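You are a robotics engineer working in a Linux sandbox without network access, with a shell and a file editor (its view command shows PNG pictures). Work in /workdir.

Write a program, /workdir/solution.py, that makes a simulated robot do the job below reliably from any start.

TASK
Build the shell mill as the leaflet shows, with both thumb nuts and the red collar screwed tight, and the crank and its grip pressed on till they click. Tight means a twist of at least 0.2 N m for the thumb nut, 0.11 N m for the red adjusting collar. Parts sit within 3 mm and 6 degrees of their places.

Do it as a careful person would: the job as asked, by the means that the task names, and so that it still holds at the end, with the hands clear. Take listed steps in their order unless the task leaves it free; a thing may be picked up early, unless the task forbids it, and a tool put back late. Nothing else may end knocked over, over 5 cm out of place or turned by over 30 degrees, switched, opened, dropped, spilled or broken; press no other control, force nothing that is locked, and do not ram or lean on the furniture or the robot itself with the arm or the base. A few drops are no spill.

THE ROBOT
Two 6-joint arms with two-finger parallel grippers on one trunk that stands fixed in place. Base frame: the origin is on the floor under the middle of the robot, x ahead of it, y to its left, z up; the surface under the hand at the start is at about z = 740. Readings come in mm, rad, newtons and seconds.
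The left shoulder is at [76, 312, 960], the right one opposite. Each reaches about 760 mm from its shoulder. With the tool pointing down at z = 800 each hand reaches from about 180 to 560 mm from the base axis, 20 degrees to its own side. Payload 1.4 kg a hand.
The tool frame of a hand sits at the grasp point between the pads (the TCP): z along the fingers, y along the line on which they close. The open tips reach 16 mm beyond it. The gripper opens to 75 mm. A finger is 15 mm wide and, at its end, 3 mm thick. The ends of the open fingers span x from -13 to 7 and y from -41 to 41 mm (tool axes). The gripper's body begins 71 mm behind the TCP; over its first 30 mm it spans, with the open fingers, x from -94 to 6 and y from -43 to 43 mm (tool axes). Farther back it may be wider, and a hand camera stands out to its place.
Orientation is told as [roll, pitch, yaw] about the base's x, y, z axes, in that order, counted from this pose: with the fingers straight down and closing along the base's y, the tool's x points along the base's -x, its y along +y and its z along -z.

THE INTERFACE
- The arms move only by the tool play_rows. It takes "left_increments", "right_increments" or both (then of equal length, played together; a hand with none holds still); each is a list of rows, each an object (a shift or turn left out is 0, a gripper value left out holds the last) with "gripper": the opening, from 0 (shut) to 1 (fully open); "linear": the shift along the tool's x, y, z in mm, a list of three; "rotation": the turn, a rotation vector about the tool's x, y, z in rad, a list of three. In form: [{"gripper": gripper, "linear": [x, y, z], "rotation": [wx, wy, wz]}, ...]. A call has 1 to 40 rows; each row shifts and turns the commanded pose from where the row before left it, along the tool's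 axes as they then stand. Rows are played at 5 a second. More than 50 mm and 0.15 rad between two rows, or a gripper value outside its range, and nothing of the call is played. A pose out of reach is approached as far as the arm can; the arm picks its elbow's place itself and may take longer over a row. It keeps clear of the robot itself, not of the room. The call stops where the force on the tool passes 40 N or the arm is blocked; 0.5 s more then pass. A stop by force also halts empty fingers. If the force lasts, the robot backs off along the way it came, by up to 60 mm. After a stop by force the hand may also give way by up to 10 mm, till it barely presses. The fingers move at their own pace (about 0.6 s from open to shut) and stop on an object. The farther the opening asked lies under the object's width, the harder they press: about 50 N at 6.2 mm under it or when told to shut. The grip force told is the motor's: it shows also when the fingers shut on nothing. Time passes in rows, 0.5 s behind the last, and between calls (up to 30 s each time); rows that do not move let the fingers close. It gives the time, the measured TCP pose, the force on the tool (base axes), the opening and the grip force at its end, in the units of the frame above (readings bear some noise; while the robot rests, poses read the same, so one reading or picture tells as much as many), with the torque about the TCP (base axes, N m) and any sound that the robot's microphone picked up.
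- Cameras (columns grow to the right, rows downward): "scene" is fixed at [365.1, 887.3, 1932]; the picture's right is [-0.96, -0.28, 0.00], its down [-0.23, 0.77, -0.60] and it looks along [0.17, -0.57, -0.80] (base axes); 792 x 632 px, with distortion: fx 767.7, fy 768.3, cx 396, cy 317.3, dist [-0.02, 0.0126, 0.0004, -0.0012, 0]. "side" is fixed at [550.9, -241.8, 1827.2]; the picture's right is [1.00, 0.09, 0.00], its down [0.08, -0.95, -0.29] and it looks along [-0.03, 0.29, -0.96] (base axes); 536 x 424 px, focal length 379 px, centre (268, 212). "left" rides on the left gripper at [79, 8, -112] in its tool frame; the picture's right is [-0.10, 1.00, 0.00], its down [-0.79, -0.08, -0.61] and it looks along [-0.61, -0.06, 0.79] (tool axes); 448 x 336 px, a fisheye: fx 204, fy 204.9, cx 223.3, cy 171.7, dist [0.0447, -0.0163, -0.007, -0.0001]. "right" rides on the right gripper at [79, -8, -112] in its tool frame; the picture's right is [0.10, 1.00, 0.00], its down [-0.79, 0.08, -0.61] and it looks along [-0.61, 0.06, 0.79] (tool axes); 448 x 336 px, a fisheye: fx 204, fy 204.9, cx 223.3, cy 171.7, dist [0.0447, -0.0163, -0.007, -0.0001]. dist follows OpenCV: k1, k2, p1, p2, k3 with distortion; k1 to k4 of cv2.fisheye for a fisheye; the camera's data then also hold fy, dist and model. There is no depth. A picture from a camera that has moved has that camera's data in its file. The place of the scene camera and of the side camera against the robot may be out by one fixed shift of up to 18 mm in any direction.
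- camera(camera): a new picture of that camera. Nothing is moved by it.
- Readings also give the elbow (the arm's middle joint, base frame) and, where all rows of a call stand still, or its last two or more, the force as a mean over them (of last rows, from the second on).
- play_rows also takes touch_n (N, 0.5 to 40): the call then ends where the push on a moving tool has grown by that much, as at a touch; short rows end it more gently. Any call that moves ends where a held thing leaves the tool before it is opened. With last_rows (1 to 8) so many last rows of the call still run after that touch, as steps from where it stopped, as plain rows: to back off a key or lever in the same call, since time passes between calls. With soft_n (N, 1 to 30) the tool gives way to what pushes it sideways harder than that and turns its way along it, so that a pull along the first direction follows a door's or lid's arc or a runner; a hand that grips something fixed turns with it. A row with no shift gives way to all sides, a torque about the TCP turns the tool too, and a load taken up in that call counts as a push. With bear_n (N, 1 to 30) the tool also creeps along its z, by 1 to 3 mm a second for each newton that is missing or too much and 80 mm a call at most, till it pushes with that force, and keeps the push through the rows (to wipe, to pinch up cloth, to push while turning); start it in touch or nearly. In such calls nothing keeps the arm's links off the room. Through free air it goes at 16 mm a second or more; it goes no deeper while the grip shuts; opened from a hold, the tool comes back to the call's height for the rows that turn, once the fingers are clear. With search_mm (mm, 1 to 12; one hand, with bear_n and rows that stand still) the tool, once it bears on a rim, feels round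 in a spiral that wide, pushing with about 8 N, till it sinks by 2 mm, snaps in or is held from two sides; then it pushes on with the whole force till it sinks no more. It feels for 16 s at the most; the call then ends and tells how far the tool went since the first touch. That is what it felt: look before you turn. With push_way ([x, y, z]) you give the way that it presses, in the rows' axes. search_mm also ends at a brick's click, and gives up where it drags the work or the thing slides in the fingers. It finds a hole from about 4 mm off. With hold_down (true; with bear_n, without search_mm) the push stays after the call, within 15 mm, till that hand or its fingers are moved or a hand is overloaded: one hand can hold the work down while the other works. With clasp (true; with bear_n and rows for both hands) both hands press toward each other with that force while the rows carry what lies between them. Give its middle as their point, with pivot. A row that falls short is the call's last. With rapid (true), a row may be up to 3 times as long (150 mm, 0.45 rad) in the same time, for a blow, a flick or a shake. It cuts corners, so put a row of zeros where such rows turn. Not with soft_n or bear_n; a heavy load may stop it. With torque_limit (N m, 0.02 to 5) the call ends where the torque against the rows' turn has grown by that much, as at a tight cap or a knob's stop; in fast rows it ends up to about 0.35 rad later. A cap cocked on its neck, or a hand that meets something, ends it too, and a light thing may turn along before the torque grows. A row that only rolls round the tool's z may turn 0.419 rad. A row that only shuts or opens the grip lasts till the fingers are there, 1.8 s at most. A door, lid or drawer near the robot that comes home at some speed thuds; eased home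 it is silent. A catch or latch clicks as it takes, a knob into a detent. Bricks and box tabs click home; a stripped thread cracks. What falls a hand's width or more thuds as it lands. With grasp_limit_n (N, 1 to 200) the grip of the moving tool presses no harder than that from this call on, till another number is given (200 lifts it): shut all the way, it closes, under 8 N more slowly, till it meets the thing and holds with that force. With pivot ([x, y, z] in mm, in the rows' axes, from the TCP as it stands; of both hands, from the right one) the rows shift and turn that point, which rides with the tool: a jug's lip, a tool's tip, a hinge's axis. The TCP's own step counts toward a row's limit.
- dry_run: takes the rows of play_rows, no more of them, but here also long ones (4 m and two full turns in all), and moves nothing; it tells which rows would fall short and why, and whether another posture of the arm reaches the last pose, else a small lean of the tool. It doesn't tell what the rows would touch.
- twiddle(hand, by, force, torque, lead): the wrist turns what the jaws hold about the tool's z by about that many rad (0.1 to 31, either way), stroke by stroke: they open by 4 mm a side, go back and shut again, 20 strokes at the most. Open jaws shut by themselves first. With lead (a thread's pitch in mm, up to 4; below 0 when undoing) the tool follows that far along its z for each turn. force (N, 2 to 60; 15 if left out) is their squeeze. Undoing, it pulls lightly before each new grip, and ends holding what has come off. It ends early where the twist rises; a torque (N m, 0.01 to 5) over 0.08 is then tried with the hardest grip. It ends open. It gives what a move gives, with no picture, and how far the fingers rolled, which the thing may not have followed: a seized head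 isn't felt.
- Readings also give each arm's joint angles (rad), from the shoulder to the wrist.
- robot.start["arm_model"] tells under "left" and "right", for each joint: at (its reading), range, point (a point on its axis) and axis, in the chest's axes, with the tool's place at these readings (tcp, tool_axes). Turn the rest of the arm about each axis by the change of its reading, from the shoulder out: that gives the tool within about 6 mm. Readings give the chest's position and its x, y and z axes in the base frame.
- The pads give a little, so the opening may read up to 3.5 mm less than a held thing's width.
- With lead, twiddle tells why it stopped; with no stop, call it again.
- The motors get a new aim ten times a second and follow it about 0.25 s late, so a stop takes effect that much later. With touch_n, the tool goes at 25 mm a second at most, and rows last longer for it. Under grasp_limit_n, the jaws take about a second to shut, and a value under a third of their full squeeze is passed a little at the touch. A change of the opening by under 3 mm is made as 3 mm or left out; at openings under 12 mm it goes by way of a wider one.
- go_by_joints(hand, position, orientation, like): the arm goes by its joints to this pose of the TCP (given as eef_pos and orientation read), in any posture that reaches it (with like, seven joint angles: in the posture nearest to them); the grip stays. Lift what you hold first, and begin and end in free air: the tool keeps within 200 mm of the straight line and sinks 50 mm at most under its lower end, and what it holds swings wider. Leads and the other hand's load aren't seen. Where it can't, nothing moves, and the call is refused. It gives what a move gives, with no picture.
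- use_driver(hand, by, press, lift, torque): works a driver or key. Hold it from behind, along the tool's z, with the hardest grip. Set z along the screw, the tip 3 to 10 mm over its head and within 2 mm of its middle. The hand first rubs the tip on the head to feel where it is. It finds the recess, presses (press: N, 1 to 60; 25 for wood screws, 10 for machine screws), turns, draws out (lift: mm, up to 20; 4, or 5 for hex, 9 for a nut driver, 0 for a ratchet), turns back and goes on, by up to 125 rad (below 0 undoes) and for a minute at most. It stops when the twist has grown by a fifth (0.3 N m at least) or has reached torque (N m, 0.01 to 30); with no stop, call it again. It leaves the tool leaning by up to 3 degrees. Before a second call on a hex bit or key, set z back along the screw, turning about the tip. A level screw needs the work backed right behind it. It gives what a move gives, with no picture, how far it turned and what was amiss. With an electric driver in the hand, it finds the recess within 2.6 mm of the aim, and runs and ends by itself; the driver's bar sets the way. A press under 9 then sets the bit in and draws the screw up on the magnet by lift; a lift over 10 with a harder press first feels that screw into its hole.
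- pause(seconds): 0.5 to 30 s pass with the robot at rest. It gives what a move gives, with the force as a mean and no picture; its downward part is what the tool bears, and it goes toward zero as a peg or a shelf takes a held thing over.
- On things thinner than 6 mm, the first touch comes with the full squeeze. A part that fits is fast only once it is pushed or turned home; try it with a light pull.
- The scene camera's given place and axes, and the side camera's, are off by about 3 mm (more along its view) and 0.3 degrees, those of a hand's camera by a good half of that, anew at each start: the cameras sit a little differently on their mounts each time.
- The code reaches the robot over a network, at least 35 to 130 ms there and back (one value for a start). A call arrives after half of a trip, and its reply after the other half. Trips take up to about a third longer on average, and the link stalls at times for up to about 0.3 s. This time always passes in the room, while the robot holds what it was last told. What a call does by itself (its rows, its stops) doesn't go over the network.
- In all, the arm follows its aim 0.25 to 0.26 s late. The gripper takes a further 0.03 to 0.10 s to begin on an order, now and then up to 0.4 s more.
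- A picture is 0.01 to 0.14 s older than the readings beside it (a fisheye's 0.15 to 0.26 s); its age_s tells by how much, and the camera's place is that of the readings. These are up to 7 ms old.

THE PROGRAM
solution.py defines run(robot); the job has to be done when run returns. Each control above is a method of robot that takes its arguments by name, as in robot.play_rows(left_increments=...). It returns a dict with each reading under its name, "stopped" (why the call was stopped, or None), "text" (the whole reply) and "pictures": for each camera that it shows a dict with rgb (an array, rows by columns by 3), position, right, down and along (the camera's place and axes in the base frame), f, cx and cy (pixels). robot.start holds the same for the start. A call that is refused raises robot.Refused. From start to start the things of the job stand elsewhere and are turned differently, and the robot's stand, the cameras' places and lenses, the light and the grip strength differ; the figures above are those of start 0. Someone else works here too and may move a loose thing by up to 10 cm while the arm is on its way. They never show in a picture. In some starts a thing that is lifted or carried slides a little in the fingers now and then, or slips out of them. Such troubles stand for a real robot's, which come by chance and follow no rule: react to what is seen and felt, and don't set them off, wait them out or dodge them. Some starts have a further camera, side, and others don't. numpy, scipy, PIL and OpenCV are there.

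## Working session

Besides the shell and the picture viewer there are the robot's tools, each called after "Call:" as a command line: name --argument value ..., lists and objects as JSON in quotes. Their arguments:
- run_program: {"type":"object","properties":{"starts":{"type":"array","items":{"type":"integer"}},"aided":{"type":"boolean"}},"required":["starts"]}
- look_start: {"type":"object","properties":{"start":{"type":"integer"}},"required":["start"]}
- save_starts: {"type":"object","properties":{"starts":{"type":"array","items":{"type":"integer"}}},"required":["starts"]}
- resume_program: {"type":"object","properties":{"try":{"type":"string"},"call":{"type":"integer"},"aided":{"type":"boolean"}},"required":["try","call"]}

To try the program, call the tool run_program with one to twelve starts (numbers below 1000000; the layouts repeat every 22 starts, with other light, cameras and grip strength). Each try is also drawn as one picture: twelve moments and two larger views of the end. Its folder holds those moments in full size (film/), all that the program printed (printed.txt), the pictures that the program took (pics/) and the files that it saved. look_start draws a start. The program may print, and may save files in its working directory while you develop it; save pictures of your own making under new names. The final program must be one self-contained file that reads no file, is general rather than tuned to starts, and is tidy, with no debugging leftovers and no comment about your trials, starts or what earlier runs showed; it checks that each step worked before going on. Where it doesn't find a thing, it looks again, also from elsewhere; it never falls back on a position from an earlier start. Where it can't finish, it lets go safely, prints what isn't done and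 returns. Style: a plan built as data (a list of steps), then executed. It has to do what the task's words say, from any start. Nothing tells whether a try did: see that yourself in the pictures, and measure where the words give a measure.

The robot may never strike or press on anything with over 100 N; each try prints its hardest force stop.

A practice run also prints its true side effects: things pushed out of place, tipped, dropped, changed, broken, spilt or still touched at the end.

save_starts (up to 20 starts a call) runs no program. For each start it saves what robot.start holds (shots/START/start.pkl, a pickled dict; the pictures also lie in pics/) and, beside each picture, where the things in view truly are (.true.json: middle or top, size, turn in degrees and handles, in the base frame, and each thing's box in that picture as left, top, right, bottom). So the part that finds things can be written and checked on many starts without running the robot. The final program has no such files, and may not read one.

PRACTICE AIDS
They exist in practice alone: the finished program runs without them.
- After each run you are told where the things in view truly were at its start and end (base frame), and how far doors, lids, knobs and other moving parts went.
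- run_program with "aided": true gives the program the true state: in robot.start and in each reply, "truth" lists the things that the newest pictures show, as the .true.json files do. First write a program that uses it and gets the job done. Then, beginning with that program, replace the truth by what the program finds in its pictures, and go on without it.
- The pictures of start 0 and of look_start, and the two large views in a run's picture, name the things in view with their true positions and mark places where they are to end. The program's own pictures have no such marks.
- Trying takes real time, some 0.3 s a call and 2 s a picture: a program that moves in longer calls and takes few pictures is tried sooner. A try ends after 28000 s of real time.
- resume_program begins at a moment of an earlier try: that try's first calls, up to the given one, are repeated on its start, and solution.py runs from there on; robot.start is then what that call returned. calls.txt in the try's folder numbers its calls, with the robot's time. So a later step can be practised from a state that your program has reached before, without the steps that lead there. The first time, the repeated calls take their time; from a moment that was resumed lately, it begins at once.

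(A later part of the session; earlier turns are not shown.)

View /workdir/v/a.jpg

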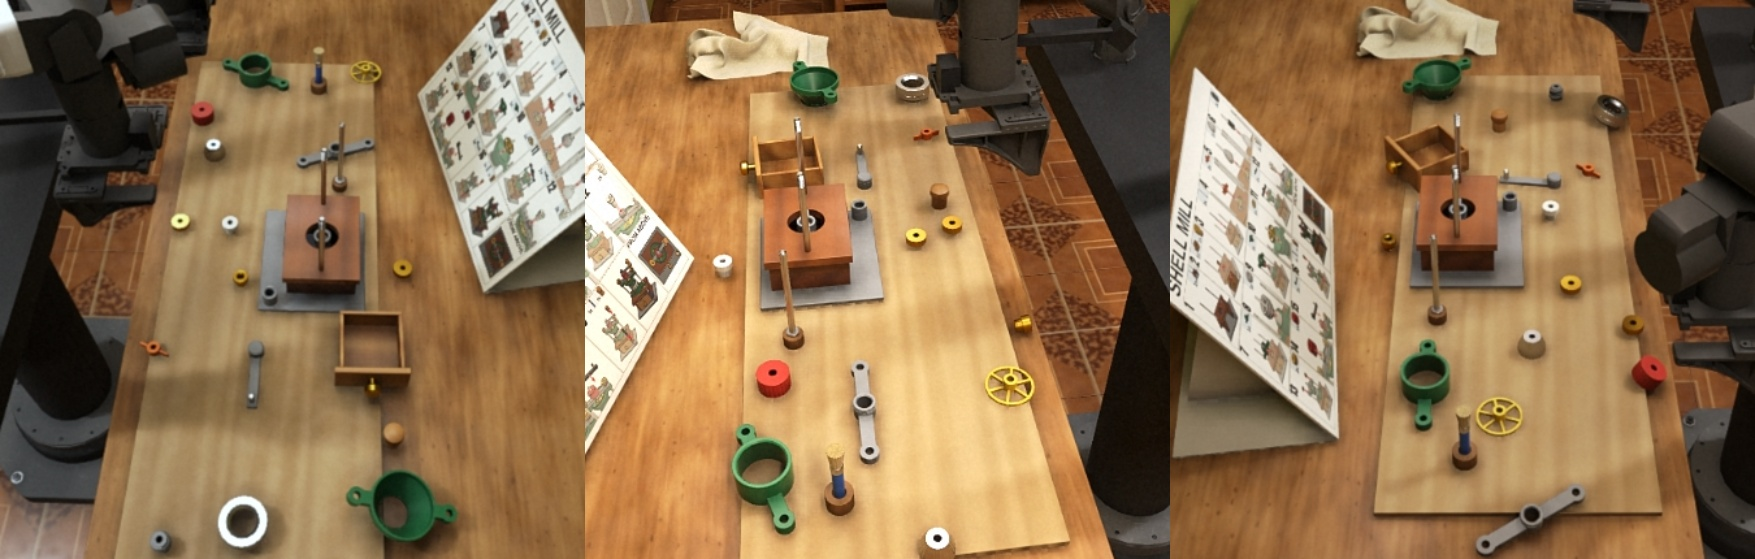

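```bash
cd /workdir && ls && wc -l src/*.py && cat mk.sh go.sh ed.py && cat src/head.py src/kin.py src/geo.py
```

```text
a0.py
a1.py
a2.py
a3.py
a4.py
a5.py
a6.py
a7.py
dev.py
dv.py
e1.py
ed.py
exp1.py
exp2.py
exp3.py
exp4.py
exp5.py
exp6.py
f0.py
f1.py
f2.py
f3.py
f4.py
f4.sh
f5.py
f6.py
f7.py
go.sh
lg.sh
mk.sh
mont.py
off.py
old
pics
plot.py
r1.py
r2.py
r3.py
r4.py
runs
sh.py
shots
solution.py
src
start0
t1.py
t2.py
t3.py
t4.py
t5.py
t6.py
t7.py
t8.py
t9.py
tr.py
v
   185 src/arm.py
   222 src/belief.py
   114 src/cam.py
   221 src/find.py
   362 src/fit.py
   162 src/geo.py
    17 src/head.py
   304 src/job.py
   120 src/kin.py
   138 src/parts.py
   305 src/plan.py
    54 src/run.py
   254 src/sight.py
  2458 total
#!/bin/sh
# mk.sh [dev file]: build solution.py
cd /workdir; : > solution.py
for m in head kin geo parts cam belief arm sight find plan job fit run; do [ -f src/$m.py ] && cat src/$m.py >> solution.py; done
for f in "$@"; do cat $f >> solution.py; done
python3 -c "compile(open('solution.py').read(),'s','exec')"
#!/bin/sh
# go.sh exp.py "steps" cap [run tag]: dev build, optionally resuming from a checkpoint
cd /workdir
if [ -n "$4" ]; then d=runs/$4; echo "CK='/workdir/$d/ck_$5.pkl'" > /tmp/ck.py; python3 -c "import pickle;print('$d call',pickle.load(open('$d/ck_$5.pkl','rb'))['call'])"; else echo "CK=None" > /tmp/ck.py; fi
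echo "STEPS=$2;CAP=$3" >> /tmp/ck.py
./mk.sh dev.py /tmp/ck.py $1
def sub(f,a,b):
    f=f'src/{f}.py';s=open(f).read();assert s.count(a)==1,(f,a,s.count(a));open(f,'w').write(s.replace(a,b))
def cut(f,a,b,new):
    f=f'src/{f}.py';s=open(f).read();i=s.index(a);j=s.index(b,i) if b else len(s);open(f,'w').write(s[:i]+new+s[j:])
"""Builds the shell mill of the leaflet with two soft arms and their hand cameras."""
import itertools
import math
import re
import time
from contextlib import contextmanager, suppress
from dataclasses import dataclass, field
from functools import cache, cached_property

import cv2
import numpy as np
from scipy.linalg import block_diag
from scipy.optimize import linear_sum_assignment
from scipy.spatial import ConvexHull, KDTree
from scipy.spatial.distance import cdist
from scipy.spatial.transform import Rotation


# ---------------------------------------------------------------- poses and arm kinematics

UP = np.array([0.0, 0.0, 1.0])
DEGREE = math.pi / 180
DOWN_POSE = np.diag([-1.0, 1.0, -1.0])
SIDE = {"left": 1.0, "right": -1.0}
SHOULDER = {hand: np.array([60.0, 300.0 * side, 960.0]) for hand, side in SIDE.items()}
UPPER, FORE, FORE_ANGLE = 264.0, math.hypot(245.0, 60.0), math.atan2(60.0, 245.0)
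WRIST, HAND, CRANKED = 74.0, 166.3, 44.0
JOINT_LOW = np.array([-2.583, -1.536, 0.035, -1.536, 0.035, -2.059])
JOINT_HIGH = np.array([3.019, 2.059, 3.054, 1.536, 3.107, 2.059])


def norm(v):
    return np.linalg.norm(v, axis=-1)


def dot(a, b):
    return (a * b).sum(-1)


def unit(v):
    return np.asarray(v, float) / np.maximum(norm(v), 1e-12)[..., None]


def turn(vector):
    return Rotation.from_rotvec(np.array(vector, float)).as_matrix()


def turn_vector(matrix):
    return Rotation.from_matrix(matrix[..., :3, :3]).as_rotvec()


def yawed(angle):
    return turn(np.multiply.outer(angle, UP))


def pose(rotation=np.eye(3), position=(0.0, 0.0, 0.0)):
    out = np.zeros(np.broadcast_shapes(np.shape(rotation)[:-2], np.shape(position)[:-1]) + (4, 4))
    out[..., :3, :3], out[..., :3, 3], out[..., 3, 3] = rotation, position, 1.0
    return out


def shifted(place, shift):
    return pose(place[..., :3, :3], place[..., :3, 3] + shift)


def turned(place, vector, about):
    """The pose turned by a rotation vector round a point."""
    rotation = turn(vector)
    return pose(rotation, about - rotation @ about) @ place


def inverse(place):
    back = np.swapaxes(place[..., :3, :3], -1, -2)
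    return pose(back, -(back @ place[..., :3, 3:])[..., 0])


def apply(place, points):
    """Points carried by a pose; with several poses, one set of points for each."""
    origin = place[:3, 3] if place.ndim == 2 else place[..., None, :3, 3]
    return np.asarray(points, float) @ np.swapaxes(place[..., :3, :3], -1, -2) + origin


def between(start, end, count):
    """Evenly spaced poses after start, up to and with end."""
    share = np.arange(1, count + 1)[:, None] / count
    rotations = start[:3, :3] @ turn(share * turn_vector(inverse(start) @ end))
    return pose(rotations, start[:3, 3] + share * (end[:3, 3] - start[:3, 3]))


def attitude(heading, pitch):
    """Tool axes with level jaws, the fingers leaning by pitch from straight down toward heading."""
    return yawed(heading) @ turn(np.multiply.outer(pitch, [0.0, -1.0, 0.0])) @ DOWN_POSE


def swung(first, second, angle):
    """Two square axes turned in their own plane."""
    c, s = np.cos(angle)[..., None], np.sin(angle)[..., None]
    return c * first + s * second, c * second - s * first


def joints_for(hand, tool):
    """The six joint angles for tool poses; NaN where a pose lies beyond the arm's length."""
    side, x, z = SIDE[hand], tool[..., :3, 0], tool[..., :3, 2]
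    wrist = tool[..., :3, 3] - CRANKED * x - HAND * z - SHOULDER[hand]
    azimuth = np.arctan2(wrist[..., 1], wrist[..., 0])
    out, across = swung(*np.eye(3)[:2], azimuth)
    dip = np.arctan2(-z[..., 2], dot(z, out))
    r, h = dot(wrist, out) - 20.0 - WRIST * np.cos(dip), wrist[..., 2] + WRIST * np.sin(dip)
    c = (r * r + h * h - UPPER ** 2 - FORE ** 2) / (2 * UPPER * FORE)
    bend = np.arccos(np.where(abs(c) < 1, c, np.nan))
    shoulder = np.arctan2(r, h) - np.arctan2(FORE * np.sin(bend), UPPER + FORE * c)
    swing = np.arcsin(np.clip(dot(z, across), -1, 1))
    normal = swung(out, -UP, dip)[1]
    roll = np.arctan2(dot(np.cross(normal, x), z), dot(normal, x))
    return np.stack([-side * azimuth, shoulder, bend + FORE_ANGLE, dip - shoulder - bend - FORE_ANGLE + math.pi / 2,
                     math.pi / 2 + side * swing, -side * roll], -1)


def frames_for(hand, joints):
    """A point on each joint's axis, the axes, and the tool's pose."""
    side, q = SIDE[hand], np.moveaxis(joints, -1, 0)
    out, across = swung(*np.eye(3)[:2], -side * q[0])
    points = [SHOULDER[hand] + 0.0 * out, SHOULDER[hand] + 20.0 * out]
    over, ahead = UP, out
    for angle, length, rise in ((q[1], 0.0, UPPER), (q[2] - math.pi / 2, 245.0, 60.0), (q[3], WRIST, 0.0)):
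        over, ahead = swung(over, ahead, angle)
        points.append(points[-1] + length * ahead + rise * over)
    ahead, sideways = swung(ahead, across, side * (q[4] - math.pi / 2))
    sideways, back = swung(sideways, over, -side * q[5])
    axes = [0.0 * out - side * UP, across, across, across, side * over, -side * ahead]
    tool = pose(np.stack([-back, sideways, ahead], -1), points[-1] + HAND * ahead - CRANKED * back)
    return np.stack(points + points[-1:], -2), np.stack(axes, -2), tool


def tool_for(hand, joints):
    return frames_for(hand, joints)[2]


# ---------------------------------------------------------------- solids


def spaced(start, end, step):
    """Points evenly spread along a line, half a step in from its ends."""
    start, end = np.asarray(start, float), np.asarray(end, float)
    count = max(1, int(norm(end - start) / step + 0.513))
    return start + (end - start) * ((np.arange(count) + 0.5) / count)[:, None]


def circle(radius, step):
    """Unit spokes of a circle in the plane z = 0, about a step apart at this radius."""
    count = max(8, int(2 * math.pi * radius / step))
    angle = 2 * math.pi * np.arange(count) / count
    return np.column_stack([np.cos(angle), np.sin(angle), np.zeros(count)])


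class Lathe:
    """A solid of revolution; its outline of (radius, height) runs counter-clockwise."""

    def __init__(self, paint, outline, at=(0.0, 0.0, 0.0), rotation=np.eye(3)):
        self.paint, self.frame = paint, pose(rotation, at)
        self.start = np.array(outline, float)
        self.run = np.roll(self.start, -1, 0) - self.start

    def distance(self, points):
        local = apply(inverse(self.frame), points)
        gap = np.stack([np.hypot(local[:, 0], local[:, 1]), local[:, 2]], -1)[:, None] - self.start
        along = np.clip((gap * self.run).sum(-1) / (self.run ** 2).sum(-1), 0, 1)
        nearest = norm(gap - along[..., None] * self.run).min(1)
        rise = np.where(self.run[:, 1] == 0, 1e-9, self.run[:, 1])
        crossed = ((gap[..., 1] < 0) != (gap[..., 1] < rise)) & (gap[..., 0] < gap[..., 1] / rise * self.run[:, 0])
        return np.where(crossed.sum(1) % 2 == 1, -nearest, nearest)

    def creases(self, step):
        for (r, z), before, after in zip(self.start, np.roll(self.run, 1, 0), self.run):
            if r > 0:
                spokes = circle(r, step)
                faces = [(spokes * unit(run)[1] - UP * unit(run)[0]) @ self.frame[:3, :3].T for run in (before, after)]
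                yield apply(self.frame, spokes * r + UP * z), np.cross(UP, spokes) @ self.frame[:3, :3].T, *faces

    def skin(self, step):
        rings = np.vstack([np.linspace(a, a + run, math.ceil(norm(run) / step), endpoint=False)
                           for a, run in zip(self.start, self.run)])
        return np.vstack([apply(self.frame, circle(r, step) * r + UP * z) for r, z in rings if r > 0])


class Hull:
    """A convex solid given by its corners."""

    def __init__(self, paint, corners):
        self.paint, self.corners = paint, np.array(corners, float)
        planes = ConvexHull(self.corners).equations
        self.planes = planes[np.unique(planes.round(5), axis=0, return_index=True)[1]]

    def distance(self, points):
        return (points @ self.planes[:, :3].T + self.planes[:, 3]).max(-1)

    def creases(self, step):
        touch = abs(self.corners @ self.planes[:, :3].T + self.planes[:, 3]) < 1e-5
        for i, j in zip(*np.triu_indices(len(self.corners), 1)):
            faces = self.planes[touch[i] & touch[j], :3]
            if len(faces) == 2:
                points = spaced(self.corners[i], self.corners[j], step)
                yield points, *(np.tile(v, (len(points), 1)) for v in (unit(self.corners[j] - self.corners[i]), *faces))

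    def skin(self, step):
        points = [self.corners] + [crease[0] for crease in self.creases(step)]
        for plane in self.planes:
            basis = np.linalg.svd(plane[None, :3])[2][1:]
            flat = self.corners @ basis.T
            lines = [np.arange(low + step, high, 1.6 * step) for low, high in zip(flat.min(0), flat.max(0))]
            grid = np.array(list(itertools.product(*lines))).reshape(-1, 2) @ basis - plane[:3] * plane[3]
            points.append(grid[self.distance(grid) < 1e-6])
        return np.vstack(points)


def block(paint, xs, ys, zs, yaw=0.0):
    return Hull(paint, np.array([(x, y, z) for x in xs for y in ys for z in zs], float) @ yawed(yaw).T)


class Shape:
    """A rigid thing made of lathes and hulls."""

    def __init__(self, solids, step=1.5):
        self.solids, self.step = solids, step
        self.skin = np.vstack([solid.skin(3.4 * step) for solid in solids])
        self.middle = (self.skin.min(0) + self.skin.max(0)) / 2
        self.radius = norm(self.skin - self.middle).max()
        self.hulls = [(i, s) for i, s in enumerate(solids) if isinstance(s, Hull)]
        self.bands = np.array([[*s.frame[:3, 3], *s.frame[:3, 2], *a, *run, i] for i, s in enumerate(solids)
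                               if isinstance(s, Lathe) for a, run in zip(s.start, s.run)
                               if a[0] > 0 or run[0] > 0]).reshape(-1, 11)
        points, ways, first, second = (np.vstack(c) for c in zip(*(c for s in solids for c in s.creases(step))))
        aside = unit(np.cross(ways, first + second))
        out = np.cross(aside, ways)
        bare = np.min([self.distance(points + 0.1 * out + sign * 0.3 * aside) for sign in (-1, 1)], 0) > 0
        self.creases = points[bare], ways[bare], first[bare], second[bare]

    def distance(self, points):
        return np.min([solid.distance(points) for solid in self.solids], 0)

    def cast(self, eye, rays):
        """How far unit rays from the eye go till they meet the shape, and which solid they meet."""
        depth, solid = np.full(len(rays), np.inf), np.zeros(len(rays), int)
        to_middle = self.middle - eye
        near = np.flatnonzero(to_middle @ to_middle - np.maximum(rays @ to_middle, 0) ** 2 < self.radius ** 2)
        if not len(near):
            return depth, solid
        rays, hits, owners = rays[near], [], []
        with np.errstate(all="ignore"):
            if len(self.bands):
                gap, axis = eye - self.bands[:, :3], self.bands[:, 3:6]
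                r0, z0, dr, dz, owner = self.bands[:, 6:].T
                height, climb = (gap * axis).sum(1), rays @ axis.T
                qa, qb, qc = 1 - climb ** 2, rays @ gap.T - height * climb, (gap ** 2).sum(1) - height ** 2
                u, v = r0 * dz + dr * (height - z0), dr * climb
                a, b, c = dz * dz * qa - v * v, dz * dz * qb - u * v, dz * dz * qc - u * u
                root = np.where(dz == 0, 0.0, np.sqrt(b * b - a * c))
                t = (-b - np.sign(dz) * root) / a
                r, z = np.sqrt((qa * t + 2 * qb) * t + qc) - r0, height + t * climb - z0
                along = (r * dr + z * dz) / (dr * dr + dz * dz)
                hits.append(np.where((t > 0) & (along >= 0) & (along <= 1) & (abs(r * dz - z * dr) < 0.05), t, np.inf))
                owners += list(owner)
            for index, hull in self.hulls:
                slope = hull.planes[:, :3] @ rays.T
                t = -(hull.planes[:, :3] @ eye + hull.planes[:, 3])[:, None] / slope
                enter, leave = np.where(slope < 0, t, 0.0).max(0), np.where(slope >= 0, t, np.inf).min(0)
                hits.append(np.where((enter < leave) & (enter > 0), enter, np.inf)[:, None])
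                owners.append(index)
        hits = np.hstack(hits)
        depth[near], solid[near] = hits.min(1), np.array(owners, int)[hits.argmin(1)]
        return depth, solid

    def edges(self, eye, spacing):
        """Points and directions of the creases and outlines that the eye sees."""
        points, ways, first, second = self.creases
        front = [((eye - points) * face).sum(1) > 0 for face in (first, second)]
        shown = (front[0] != front[1]) | (front[0] & ((first * second).sum(1) < 0.6))
        points, ways = [points[shown]], [ways[shown]]
        origin, axis, (r0, z0, dr, dz) = self.bands[:, :3], self.bands[:, 3:6], self.bands[:, 6:10].T
        height = ((eye - origin) * axis).sum(1)
        toward = eye - origin - height[:, None] * axis
        away = norm(toward) + 1e-9
        cosine = (r0 * dz + dr * (height - z0)) / (dz * away + 1e-12)
        counts = np.where(abs(cosine) < 1, np.hypot(dr, dz) / self.step + 0.513, 0).astype(int)
        band = np.repeat(np.arange(len(counts)), counts)
        along = ((np.arange(len(band)) - (np.cumsum(counts) - counts)[band] + 0.5) / counts[band])[:, None]
        toward, axis, cosine = (toward / away[:, None])[band], axis[band], cosine[band, None]
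        for sign in (-1, 1):
            spoke = toward * cosine + sign * np.cross(axis, toward) * np.sqrt(1 - cosine ** 2)
            run = spoke * dr[band, None] + axis * dz[band, None]
            points.append(origin[band] + spoke * r0[band, None] + axis * z0[band, None] + along * run)
            ways.append(unit(run))
        points, ways = np.vstack(points), np.vstack(ways)
        pick = np.arange(0, len(points) - 0.5, max(1.0, spacing / self.step)).astype(int)
        points, ways = points[pick], ways[pick]
        reach = norm(points - eye)
        seen = self.cast(eye, (points - eye) / reach[:, None])[0] > reach - 0.4
        return points[seen], ways[seen]
```

```bash
cd /workdir && cat src/parts.py src/belief.py
```

```text
# ---------------------------------------------------------------- the kit
# A part's frame has its origin in the middle of its underside and its long axis along y.
# The mill's frame lies on the board's top, under the spindle's socket.

BOARD = np.array([[-235.0, -441.0], [85.0, 441.0]])
PLATE = np.array([[-89.0, -90.0], [65.0, 90.0]])
BOARD_THICKNESS, PLATE_THICKNESS = 9.0, 7.0
STUD_Y, STUD_TOP = 58.0, 188.0
LEAFLET_LEAN = 0.42
CUP = (-73.0, -74.0)
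HOLDERS = {"spindle": (25.0, 145.0, 0.0), "brush": (-15.0, 370.0, 0.0)}


def tube(paint, inner, outer, bottom, top, at=(0.0, 0.0, 0.0)):
    return Lathe(paint, [(inner, bottom), (outer, bottom), (outer, top), (inner, top)], at)


def ears(paint, root, bottom, top):
    """Two arms with the lugs that go over the studs."""
    return [solid for s in (-1, 1) for solid in (block(paint, (-8, 8), (s * root, s * 52), (bottom, top)),
                                                 tube(paint, 4.5, 10.5, bottom, top, (0, s * STUD_Y, 0)))]


@dataclass
class Bite:
    """Where the jaws may take a part: a point between them, the width there, and the headings that fit."""
    point: tuple
    width: float
    headings: tuple = tuple(range(0, 360, 10))
    cost: float = 0.0
    depth: float = 5.5

    def tools(self, heading, pitch):
        """Tool poses in the part's frame, with the finger tips a depth beyond the point."""
        anchor = np.stack([3.2 * abs(np.sin(2 * pitch)), 0 * pitch, 0 * pitch + 16 - self.depth], -1)
        return pose(attitude(heading, pitch), self.point) @ pose(position=-anchor)


@dataclass(eq=False)
class Kind:
    """A kind of part: its solids, how often it repeats in a turn (0 if round), its mass in kg and its bites."""
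    solids: list
    repeats: int
    mass: float = 0.0
    bites: list = field(default_factory=list)
    step: float = 1.5

    @cached_property
    def shape(self):
        return Shape(self.solids, self.step)

    @cached_property
    def likenesses(self):
        """The turns that leave the part as it is."""
        count = self.repeats or 36
        return pose(yawed(2 * math.pi * np.arange(count) / count))

    @cached_property
    def rests(self):
        """The attitudes in which the part lies still on a level top, the upright one first."""
        planes, centre = ConvexHull(self.shape.skin).equations, self.shape.skin.mean(0)
        depths = planes[:, :3] @ centre + planes[:, 3]
        feet = centre - depths[:, None] * planes[:, :3]
        steady = (feet @ planes[:, :3].T + planes[:, 3]).max(1) < 1e-3
        downs = [-UP]
        for down in planes[steady, :3][np.argsort(-depths[steady])]:
            if (self.likenesses[:, :3, :3] @ down @ np.transpose(downs)).max() < 0.8:
                downs.append(down)
        return [turn([0, math.acos(np.clip(-z, -1, 1)), 0]) @ yawed(-math.atan2(y + 0.0, x + 0.0) * (self.repeats > 0))
                for x, y, z in downs]


MILL = Kind([
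    block("grey", *PLATE.T, (0, PLATE_THICKNESS)), block("brown", (-54, 54), (-74, 74), (56, 68)),
    *[block("brown", (-49.5, 50), (s * 44, s * 62), (7, 56)) for s in (-1, 1)],
    *[Lathe("steel", [(0, 68), (4, 68), (4, STUD_TOP - 4), (2, STUD_TOP), (0, STUD_TOP)], (0, s * STUD_Y, 0))
      for s in (-1, 1)],
    tube("grey", 6.5, 11, 7, 29, (*CUP, 0)), tube("dark", 0, 24, 68, 68.2), tube("grey", 8, 12, 68, 68.4),
    tube("brown", 4.5, 12, 0, 16, HOLDERS["spindle"]), tube("brown", 6.5, 14.5, 0, 20, HOLDERS["brush"])], 1)
PLANK = Kind([block("board", *BOARD.T, (-BOARD_THICKNESS, 0))], 1, step=12.0)

KINDS = {
    "drawer": Kind([
        block("wood", (-39, -31), (-50, 50), (0, 45)), block("wood", (-31, 59), (-42, 42), (0, 4)),
        *[block("wood", (-31, 59), (s * 37, s * 42), (0, 38)) for s in (-1, 1)],
        block("wood", (54, 59), (-42, 42), (0, 38)),
        Lathe("brass", [(0, 0), (4, 0), (4, 12), (11, 12), (11, 18), (8, 20), (0, 20)], (-39, 0, 24),
              turn([0, -math.pi / 2, 0]))], 1, 0.1,
        [Bite((-54, 0, 24), 22, (0,), depth=10), *[Bite((5, s * 39.5, 27), 5, (0, 180), 1.0) for s in (-1, 1)],
         *[Bite((-35, s * 26, 35), 8, (90, 270), 2.0) for s in (-1, 1)], Bite((56.5, 0, 26), 5, (90, 270), 2.0)]),
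    "foot": Kind([Lathe("brass", [(0, 0), (6.3, 0), (7.5, 1.5), (7.5, 10), (11, 10), (11, 20), (6, 20), (4.3, 18),
                                  (4.3, 3), (0, 3)])], 0, 0.04, [Bite((0, 0, 16.3), 22)]),
    "spindle": Kind([Lathe("steel", [(0, 0), (2.5, 0), (4, 2), (4, 17), (8, 17), (8, 20), (4, 20), (4, 143), (2, 146),
                                     (0, 146)])], 0, 0.065, [Bite((0, 0, 82), 8, depth=12), Bite((0, 0, 72), 8, cost=2.0, depth=3.5)]),
    "sweeper": Kind([tube("orange", 4.3, 9, 0, 12),
                     *[block("orange", (-1.4, 1.4), (s * 8, s * 22), (0, 8)) for s in (-1, 1)]], 2, 0.005,
                    [Bite((0, 0, 8.7), 18), Bite((0, 0, 8.5), 44, (0, 180), 1.0)]),
    "cone": Kind([Lathe("steel", [(4.3, 0), (18, 0), (18, 7), (11, 24), (4.3, 24)])], 0, 0.125,
                 [Bite((0, 0, 8.3), 36)]),
    "worm": Kind([Lathe("grey", [(4.3, 0), (9, 0), (9, 2), (11.3, 4), (11.3, 20), (9, 22), (9, 24), (4.3, 24)])],
                 0, 0.05, [Bite((0, 0, 11), 23)]),
    "housing": Kind([tube("green", 25, 30, 0, 32), *ears("green", 27, 0, 12)], 2, 0.24, [Bite((0, 0, 21), 60)]),
    "ring": Kind([Lathe("steel", [(20, 0), (23.4, 0), (24.6, 6), (29, 6), (29, 26), (18, 26), (15, 20)])], 0, 0.26,
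                 [Bite((0, 0, 17.5), 58)]),
    "hopper": Kind([Lathe("green", [(18, 0), (24, 0), (24.2, 3), (41, 31), (41, 40), (38, 40), (38, 32), (18, 3)]),
                    *ears("green", 39, 29, 40)], 2, 0.08,
                   [*[Bite((0, s * STUD_Y, 32), 21) for s in (-1, 1)],
                    *[Bite((0, s * 53.2, 39.5), 30.5, (0, 180), 1.5) for s in (-1, 1)]]),
    "guard": Kind([tube("yellow", 4.4, 8, 0, 14), tube("yellow", 25, 28, 0, 3),
                   *[block("yellow", (-1.2, 1.2), (7, 26), (0, 3), k * math.pi / 3) for k in range(6)]], 6, 0.01,
                  [Bite((0, 0, 11.5), 16)]),
    "bridge": Kind([Lathe("grey", [(8, 0), (12.5, 0), (12.5, 10), (12, 10), (12, 20), (8, 20)]),
                    *ears("grey", 9, 0, 10)], 2, 0.16, [Bite((0, 0, 18.5), 24)]),
    "top": Kind([Lathe("white", [(4.3, 0), (7.5, 0), (7.5, 14), (12, 14), (12, 23), (4.3, 23)])], 0, 0.01,
                [Bite((0, 0, 19.7), 24)]),
    "nut": Kind([Lathe("brass", [(4.3, 0), (8.5, 0), (8.5, 4), (13.8, 4), (13.8, 14), (4.3, 14)])], 0, 0.045,
                [Bite((0, 0, 9.5), 27.6)]),
    "collar": Kind([Lathe("red", [(12.5, 0), (19, 0), (19, 22), (4.7, 22), (4.7, 19), (12.5, 19)])], 0, 0.02,
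                   [Bite((0, 0, 12), 38)]),
    "crank": Kind([Lathe("grey", [(4.2, 0), (11, 0), (11, 16), (9.5, 18), (0, 18), (0, 12), (4.2, 12)]),
                   block("grey", (-7, 7), (-82, -9), (0.4, 5.5)),
                   Lathe("steel", [(0, 5.5), (4, 5.5), (4, 20), (2.5, 22), (0, 22)], (0, -73.5, 0))], 1, 0.1,
                  [Bite((0, 0, 13.8), 22)]),
    "grip": Kind([Lathe("wood", [(4.2, 0), (10, 0), (10.5, 15), (13.7, 22), (13.7, 28), (8, 34), (0, 34), (0, 17),
                                 (4.2, 17)])], 0, 0.01, [Bite((0, 0, 23), 27.4)]),
    "brush": Kind([tube("blue", 0, 6, 0, 58), Lathe("steel", [(0, 58), (6.4, 58), (6.4, 70), (9, 90), (0, 90)])],
                  0, 0.02, [Bite((0, 0, 40), 12, depth=10), Bite((0, 0, 35), 12, cost=2.0, depth=4)]),
}

# The hand, in the tool's frame; a finger's inner face lies in y = 0.
FINGER_SECTIONS = [[(x, y, z) for x in (back, 7) for y in (inner, outer)] for z, back, inner, outer in (
    (16, -7, 0, 1.2), (-12, -26, 0.3, 6), (-42, -55, 2, 18.5), (-58, -94, 0, 24), (-71, -94, 0, 24))]
FINGER = Kind([Hull("dark", a + b) for a, b in zip(FINGER_SECTIONS, FINGER_SECTIONS[1:])], 1)
FINGER_RIM = np.vstack([*np.linspace(FINGER_SECTIONS[0], FINGER_SECTIONS[1], 5), *FINGER_SECTIONS[2:]])
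PALM = Kind([block("dark", (-94, 7), (-50, 50), (-100, -55)), tube("dark", 0, 32, -200, -100, (-CRANKED, 0, 0))],
            1, step=8.0)


# ---------------------------------------------------------------- what is believed, and how surely

class Belief:
    """One Kalman filter over the errors of the arms, the cameras and the parts."""

    def __init__(self):
        self.cov, self.members = np.zeros((0, 0)), []

    def enrol(self, member, doubt):
        self.members.append(member)
        self.cov = block_diag(self.cov, np.diag(np.square(doubt)))
        return slice(len(self.cov) - len(doubt), len(self.cov))

    def widen(self, slot, columns):
        """Columns over one member's errors, as columns over all errors."""
        out = np.zeros((len(columns), len(self.cov)))
        out[:, slot] = columns
        return out

    def nudge(self, change):
        for member in self.members:
            if change[member.slot].any():
                member.nudge(change[member.slot])

    def loosen(self, slot, doubt, keep=1.0):
        """Keeps a share of some errors and adds new ones: spreads, or a matrix with one column for each cause."""
        doubt = np.diag(doubt) if np.ndim(doubt) == 1 else doubt
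        self.cov[slot] *= keep
        self.cov[:, slot] *= keep
        self.cov[slot, slot] += doubt @ doubt.T

    def recast(self, slot, link):
        """Replaces some errors by a linear mix of all errors."""
        self.cov[slot] = link @ self.cov
        self.cov[:, slot] = self.cov @ link.T

    def fuse(self, link, weight, pull):
        """Takes in a measurement of link @ errors, given in information form."""
        shared = self.cov @ link.T
        gain = shared @ np.linalg.inv(np.eye(len(link)) + weight @ link @ shared)
        self.cov -= gain @ weight @ shared.T
        self.cov = (self.cov + self.cov.T) / 2
        self.nudge(gain @ pull)

    def measure(self, link, misses, doubt):
        weight = np.diag(1 / np.square(doubt))
        self.fuse(link, weight, weight @ misses)


def spin(axes, origin, point):
    """Columns of (turn, shift of the point) for turns round axes through an origin."""
    return np.hstack([axes, np.cross(axes, point - origin)]).T


def slide(axes):
    return np.hstack([np.zeros_like(axes), axes]).T


def spreads(tilt=0.0, yaw=0.0, level=0.0, height=0.0):
    """Doubts in degrees and millimetres, as spreads of a turn and a shift."""
    return np.array([tilt * DEGREE, tilt * DEGREE, yaw * DEGREE, level, level, height])


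class Body:
    """A rigid thing; its pose is kept in the frame of the hand that holds it, or else in the base frame."""

    def __init__(self, belief, name, kind, place=None):
        self.belief, self.name, self.kind = belief, name, kind
        self.shape = kind.shape if kind else None
        self.pivot = self.shape.middle if kind else np.zeros(3)
        self.local, self.holder, self.score, self.last_seen = place, None, 1.0, None
        self.fitted = self.clicked = False
        self.slot = belief.enrol(self, np.zeros(6))

    @property
    def known(self):
        return self.local is not None

    @property
    def still(self):
        return not self.holder and not self.fitted

    @property
    def pose(self):
        return self.holder.tool @ self.local if self.holder else self.local

    @property
    def middle(self):
        return apply(self.pose, self.pivot)

    def nudge(self, change):
        if self.known:
            self.local = shifted(turned(self.local, change[:3], apply(self.local, self.pivot)), change[3:])

    def motion(self, point):
        """How the body's turn and the place of a point on it follow from the errors."""
        axes = self.holder.tool[:3, :3].T if self.holder else np.eye(3)
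        own = self.belief.widen(self.slot, np.hstack([spin(axes, self.middle, point), slide(axes)]))
        return own + self.holder.motion(point) if self.holder else own

    def doubt(self, keep=1.0, **doubts):
        """Adds doubt about the pose of a body at rest, which tilts about its origin."""
        causes = np.hstack([spin(np.eye(3), self.pose[:3, 3], self.middle), slide(np.eye(3))]) if self.known else np.eye(6)
        self.belief.loosen(self.slot, causes * spreads(**doubts), keep)

    def put(self, place, **doubts):
        """Forgets what was believed and starts from this pose in the base frame (None: not known)."""
        self.last_seen = self.middle if self.known else self.last_seen
        self.local, self.holder, self.fitted = place, None, self.fitted and place is not None
        self.doubt(keep=0.0, **doubts)

    def hand_to(self, holder):
        """From now on the body rides with this arm, or with None stays where it is."""
        place, link = self.pose, self.motion(self.middle)
        if holder:
            back = holder.tool[:3, :3].T
            place, link = inverse(holder.tool) @ place, block_diag(back, back) @ (link - holder.motion(self.middle))
        self.belief.recast(self.slot, link)
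        self.local, self.holder = place, holder


# How an arm differs from its readings: each error's expected values and spreads (rad, mm, rad per N m).
ARM_ERRORS = {
    "offset": ([0] * 6, [0.015, 0.012, 0.008, 0.065, 0.02, 0.025]),
    "gain": ([0] * 6, [0.004] * 6),
    "sag": ([0, 6e-4, 3e-4, 6e-3, 7e-3, 0], [0, 6e-4, 6e-4, 6e-3, 6e-3, 6e-3]),
    "lash": ([0.0027, 0, 0, 0, 0, 0], [0.001, 0, 0, 5e-4, 0.001, 0.001]),
    "play": ([0] * 6, [0.0012, 0.001, 0.001, 0.002, 0.002, 0.002]),
    "stand": ([0, 0, 0], [22.0, 16.0, 8.0]),
    "lean": ([0, -0.013], [0.005, 0.006]),
    "tip": ([1.8, 0, -1.8], [1.5] * 3),
    "lens turn": ([0] * 3, [0.004] * 3),
    "lens shift": ([0] * 3, [1.8] * 3),
}
MID_JOINTS = np.array([0.4, 0.5, 1.7, 0.4, 1.57, 0.0])
LINK_MASSES = np.array([0.0, 1.3, 1.0, 0.45, 0.4, 0.7])


def gravity_torques(hand, joints, load):
    """What the links' weight and a load (kg) at the TCP put on each joint, in N m."""
    points, axes, tool = frames_for(hand, joints)
    hand_points = apply(tool, [[-CRANKED, 0, -150], [-CRANKED, 0, -80], [0, 0, 5]])
    centres = np.concatenate([(points[..., :4, :] + points[..., 1:5, :]) / 2, hand_points], -2)
    borne = np.triu(np.tile(np.append(LINK_MASSES, load), (6, 1)))
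    moments = borne @ centres - borne.sum(1)[:, None] * points
    return dot(np.cross(moments, -9.81e-3 * UP), axes)


class ArmModel:
    """Turns an arm's readings into the true pose of its hand and camera."""

    def __init__(self, belief, name, reading, mount):
        self.belief, self.name, self.mount = belief, name, mount
        self.values, doubt = (np.concatenate(column).astype(float) for column in zip(*ARM_ERRORS.values()))
        ends = np.cumsum([len(values) for values, _ in ARM_ERRORS.values()])
        self.error = dict(zip(ARM_ERRORS, np.split(self.values, ends)))
        self.slot = belief.enrol(self, doubt)
        play_end = self.slot.start + ends[list(ARM_ERRORS).index("play")]
        self.play_slot = slice(play_end - 6, play_end)
        self.motors, self.slack, self.held = joints_for(name, reading), np.zeros(6), None
        self.refresh()

    @property
    def load(self):
        return self.held.kind.mass if self.held else 0.0

    def factors(self, motors, slack):
        """What the first five errors are multiplied by, joint by joint."""
        return np.broadcast_arrays(1.0, motors - MID_JOINTS, gravity_torques(self.name, motors, self.load), slack, 1.0)

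    def bend(self, motors, slack):
        """How far the links stand from where the motors are read."""
        return sum(factor * values for factor, values in zip(self.factors(motors, slack), self.error.values()))

    def refresh(self):
        self.base = shifted(turned(pose(), [*self.error["lean"], 0], SHOULDER[self.name]), self.error["stand"])
        self.joints = self.motors + self.bend(self.motors, self.slack)
        self.points, self.axes, self.tool = self.frames(self.joints)
        self.camera = self.tool @ self.mount @ pose(turn(self.error["lens turn"]), self.error["lens shift"])

    def frames(self, joints):
        points, axes, tool = frames_for(self.name, joints)
        return apply(self.base, points), axes @ self.base[:3, :3].T, self.base @ tool @ pose(position=self.error["tip"])

    def joints_at(self, tool):
        return joints_for(self.name, inverse(self.base) @ tool @ pose(position=-self.error["tip"]))

    def nudge(self, change):
        self.values += change
        self.refresh()

    def motion(self, point, lens=False):
        """How the hand's turn and the place of a point on it (or on its camera) follow from the errors."""
        joints, eye = spin(self.axes, self.points, point), self.camera[:3, :3].T * lens
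        columns = [joints * factor for factor in self.factors(self.motors, self.slack)]
        columns += [slide(np.eye(3)), spin(np.eye(3)[:2], SHOULDER[self.name], point), slide(self.tool[:3, :3].T),
                    spin(eye, self.camera[:3, 3], point), slide(eye)]
        return self.belief.widen(self.slot, np.hstack(columns))

    def unsettle(self, about):
        """Allows for a small slide of the board, and a small turn of it about a point."""
        causes = {name: np.zeros((len(values), 3)) for name, values in self.error.items()}
        causes["offset"][0, 2] = -0.005 * SIDE[self.name]
        causes["stand"][:] = np.column_stack([*np.eye(3)[:2], np.cross(0.005 * UP, SHOULDER[self.name] - about)])
        self.belief.loosen(self.slot, np.vstack(list(causes.values())))

    def slack_along(self, path):
        """Which side of its backlash each link lies on, as the motors go through these angles."""
        slack = [self.slack]
        for step in np.diff(np.vstack([self.motors, path]), axis=0):
            slack.append(np.clip(slack[-1] - step / 0.003, -1, 1))
        return np.array(slack[1:])

    def moved(self, path):
        """Takes note that the motors went through these angles."""
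        keep = math.exp(-norm(np.diff(np.vstack([self.motors, path]), axis=0)).sum() / 0.6)
        self.motors, self.slack = path[-1], self.slack_along(path)[-1]
        self.error["play"] *= keep
        self.belief.loosen(self.play_slot, np.array(ARM_ERRORS["play"][1]) * math.sqrt(1 - keep ** 2), keep)
        self.refresh()
```

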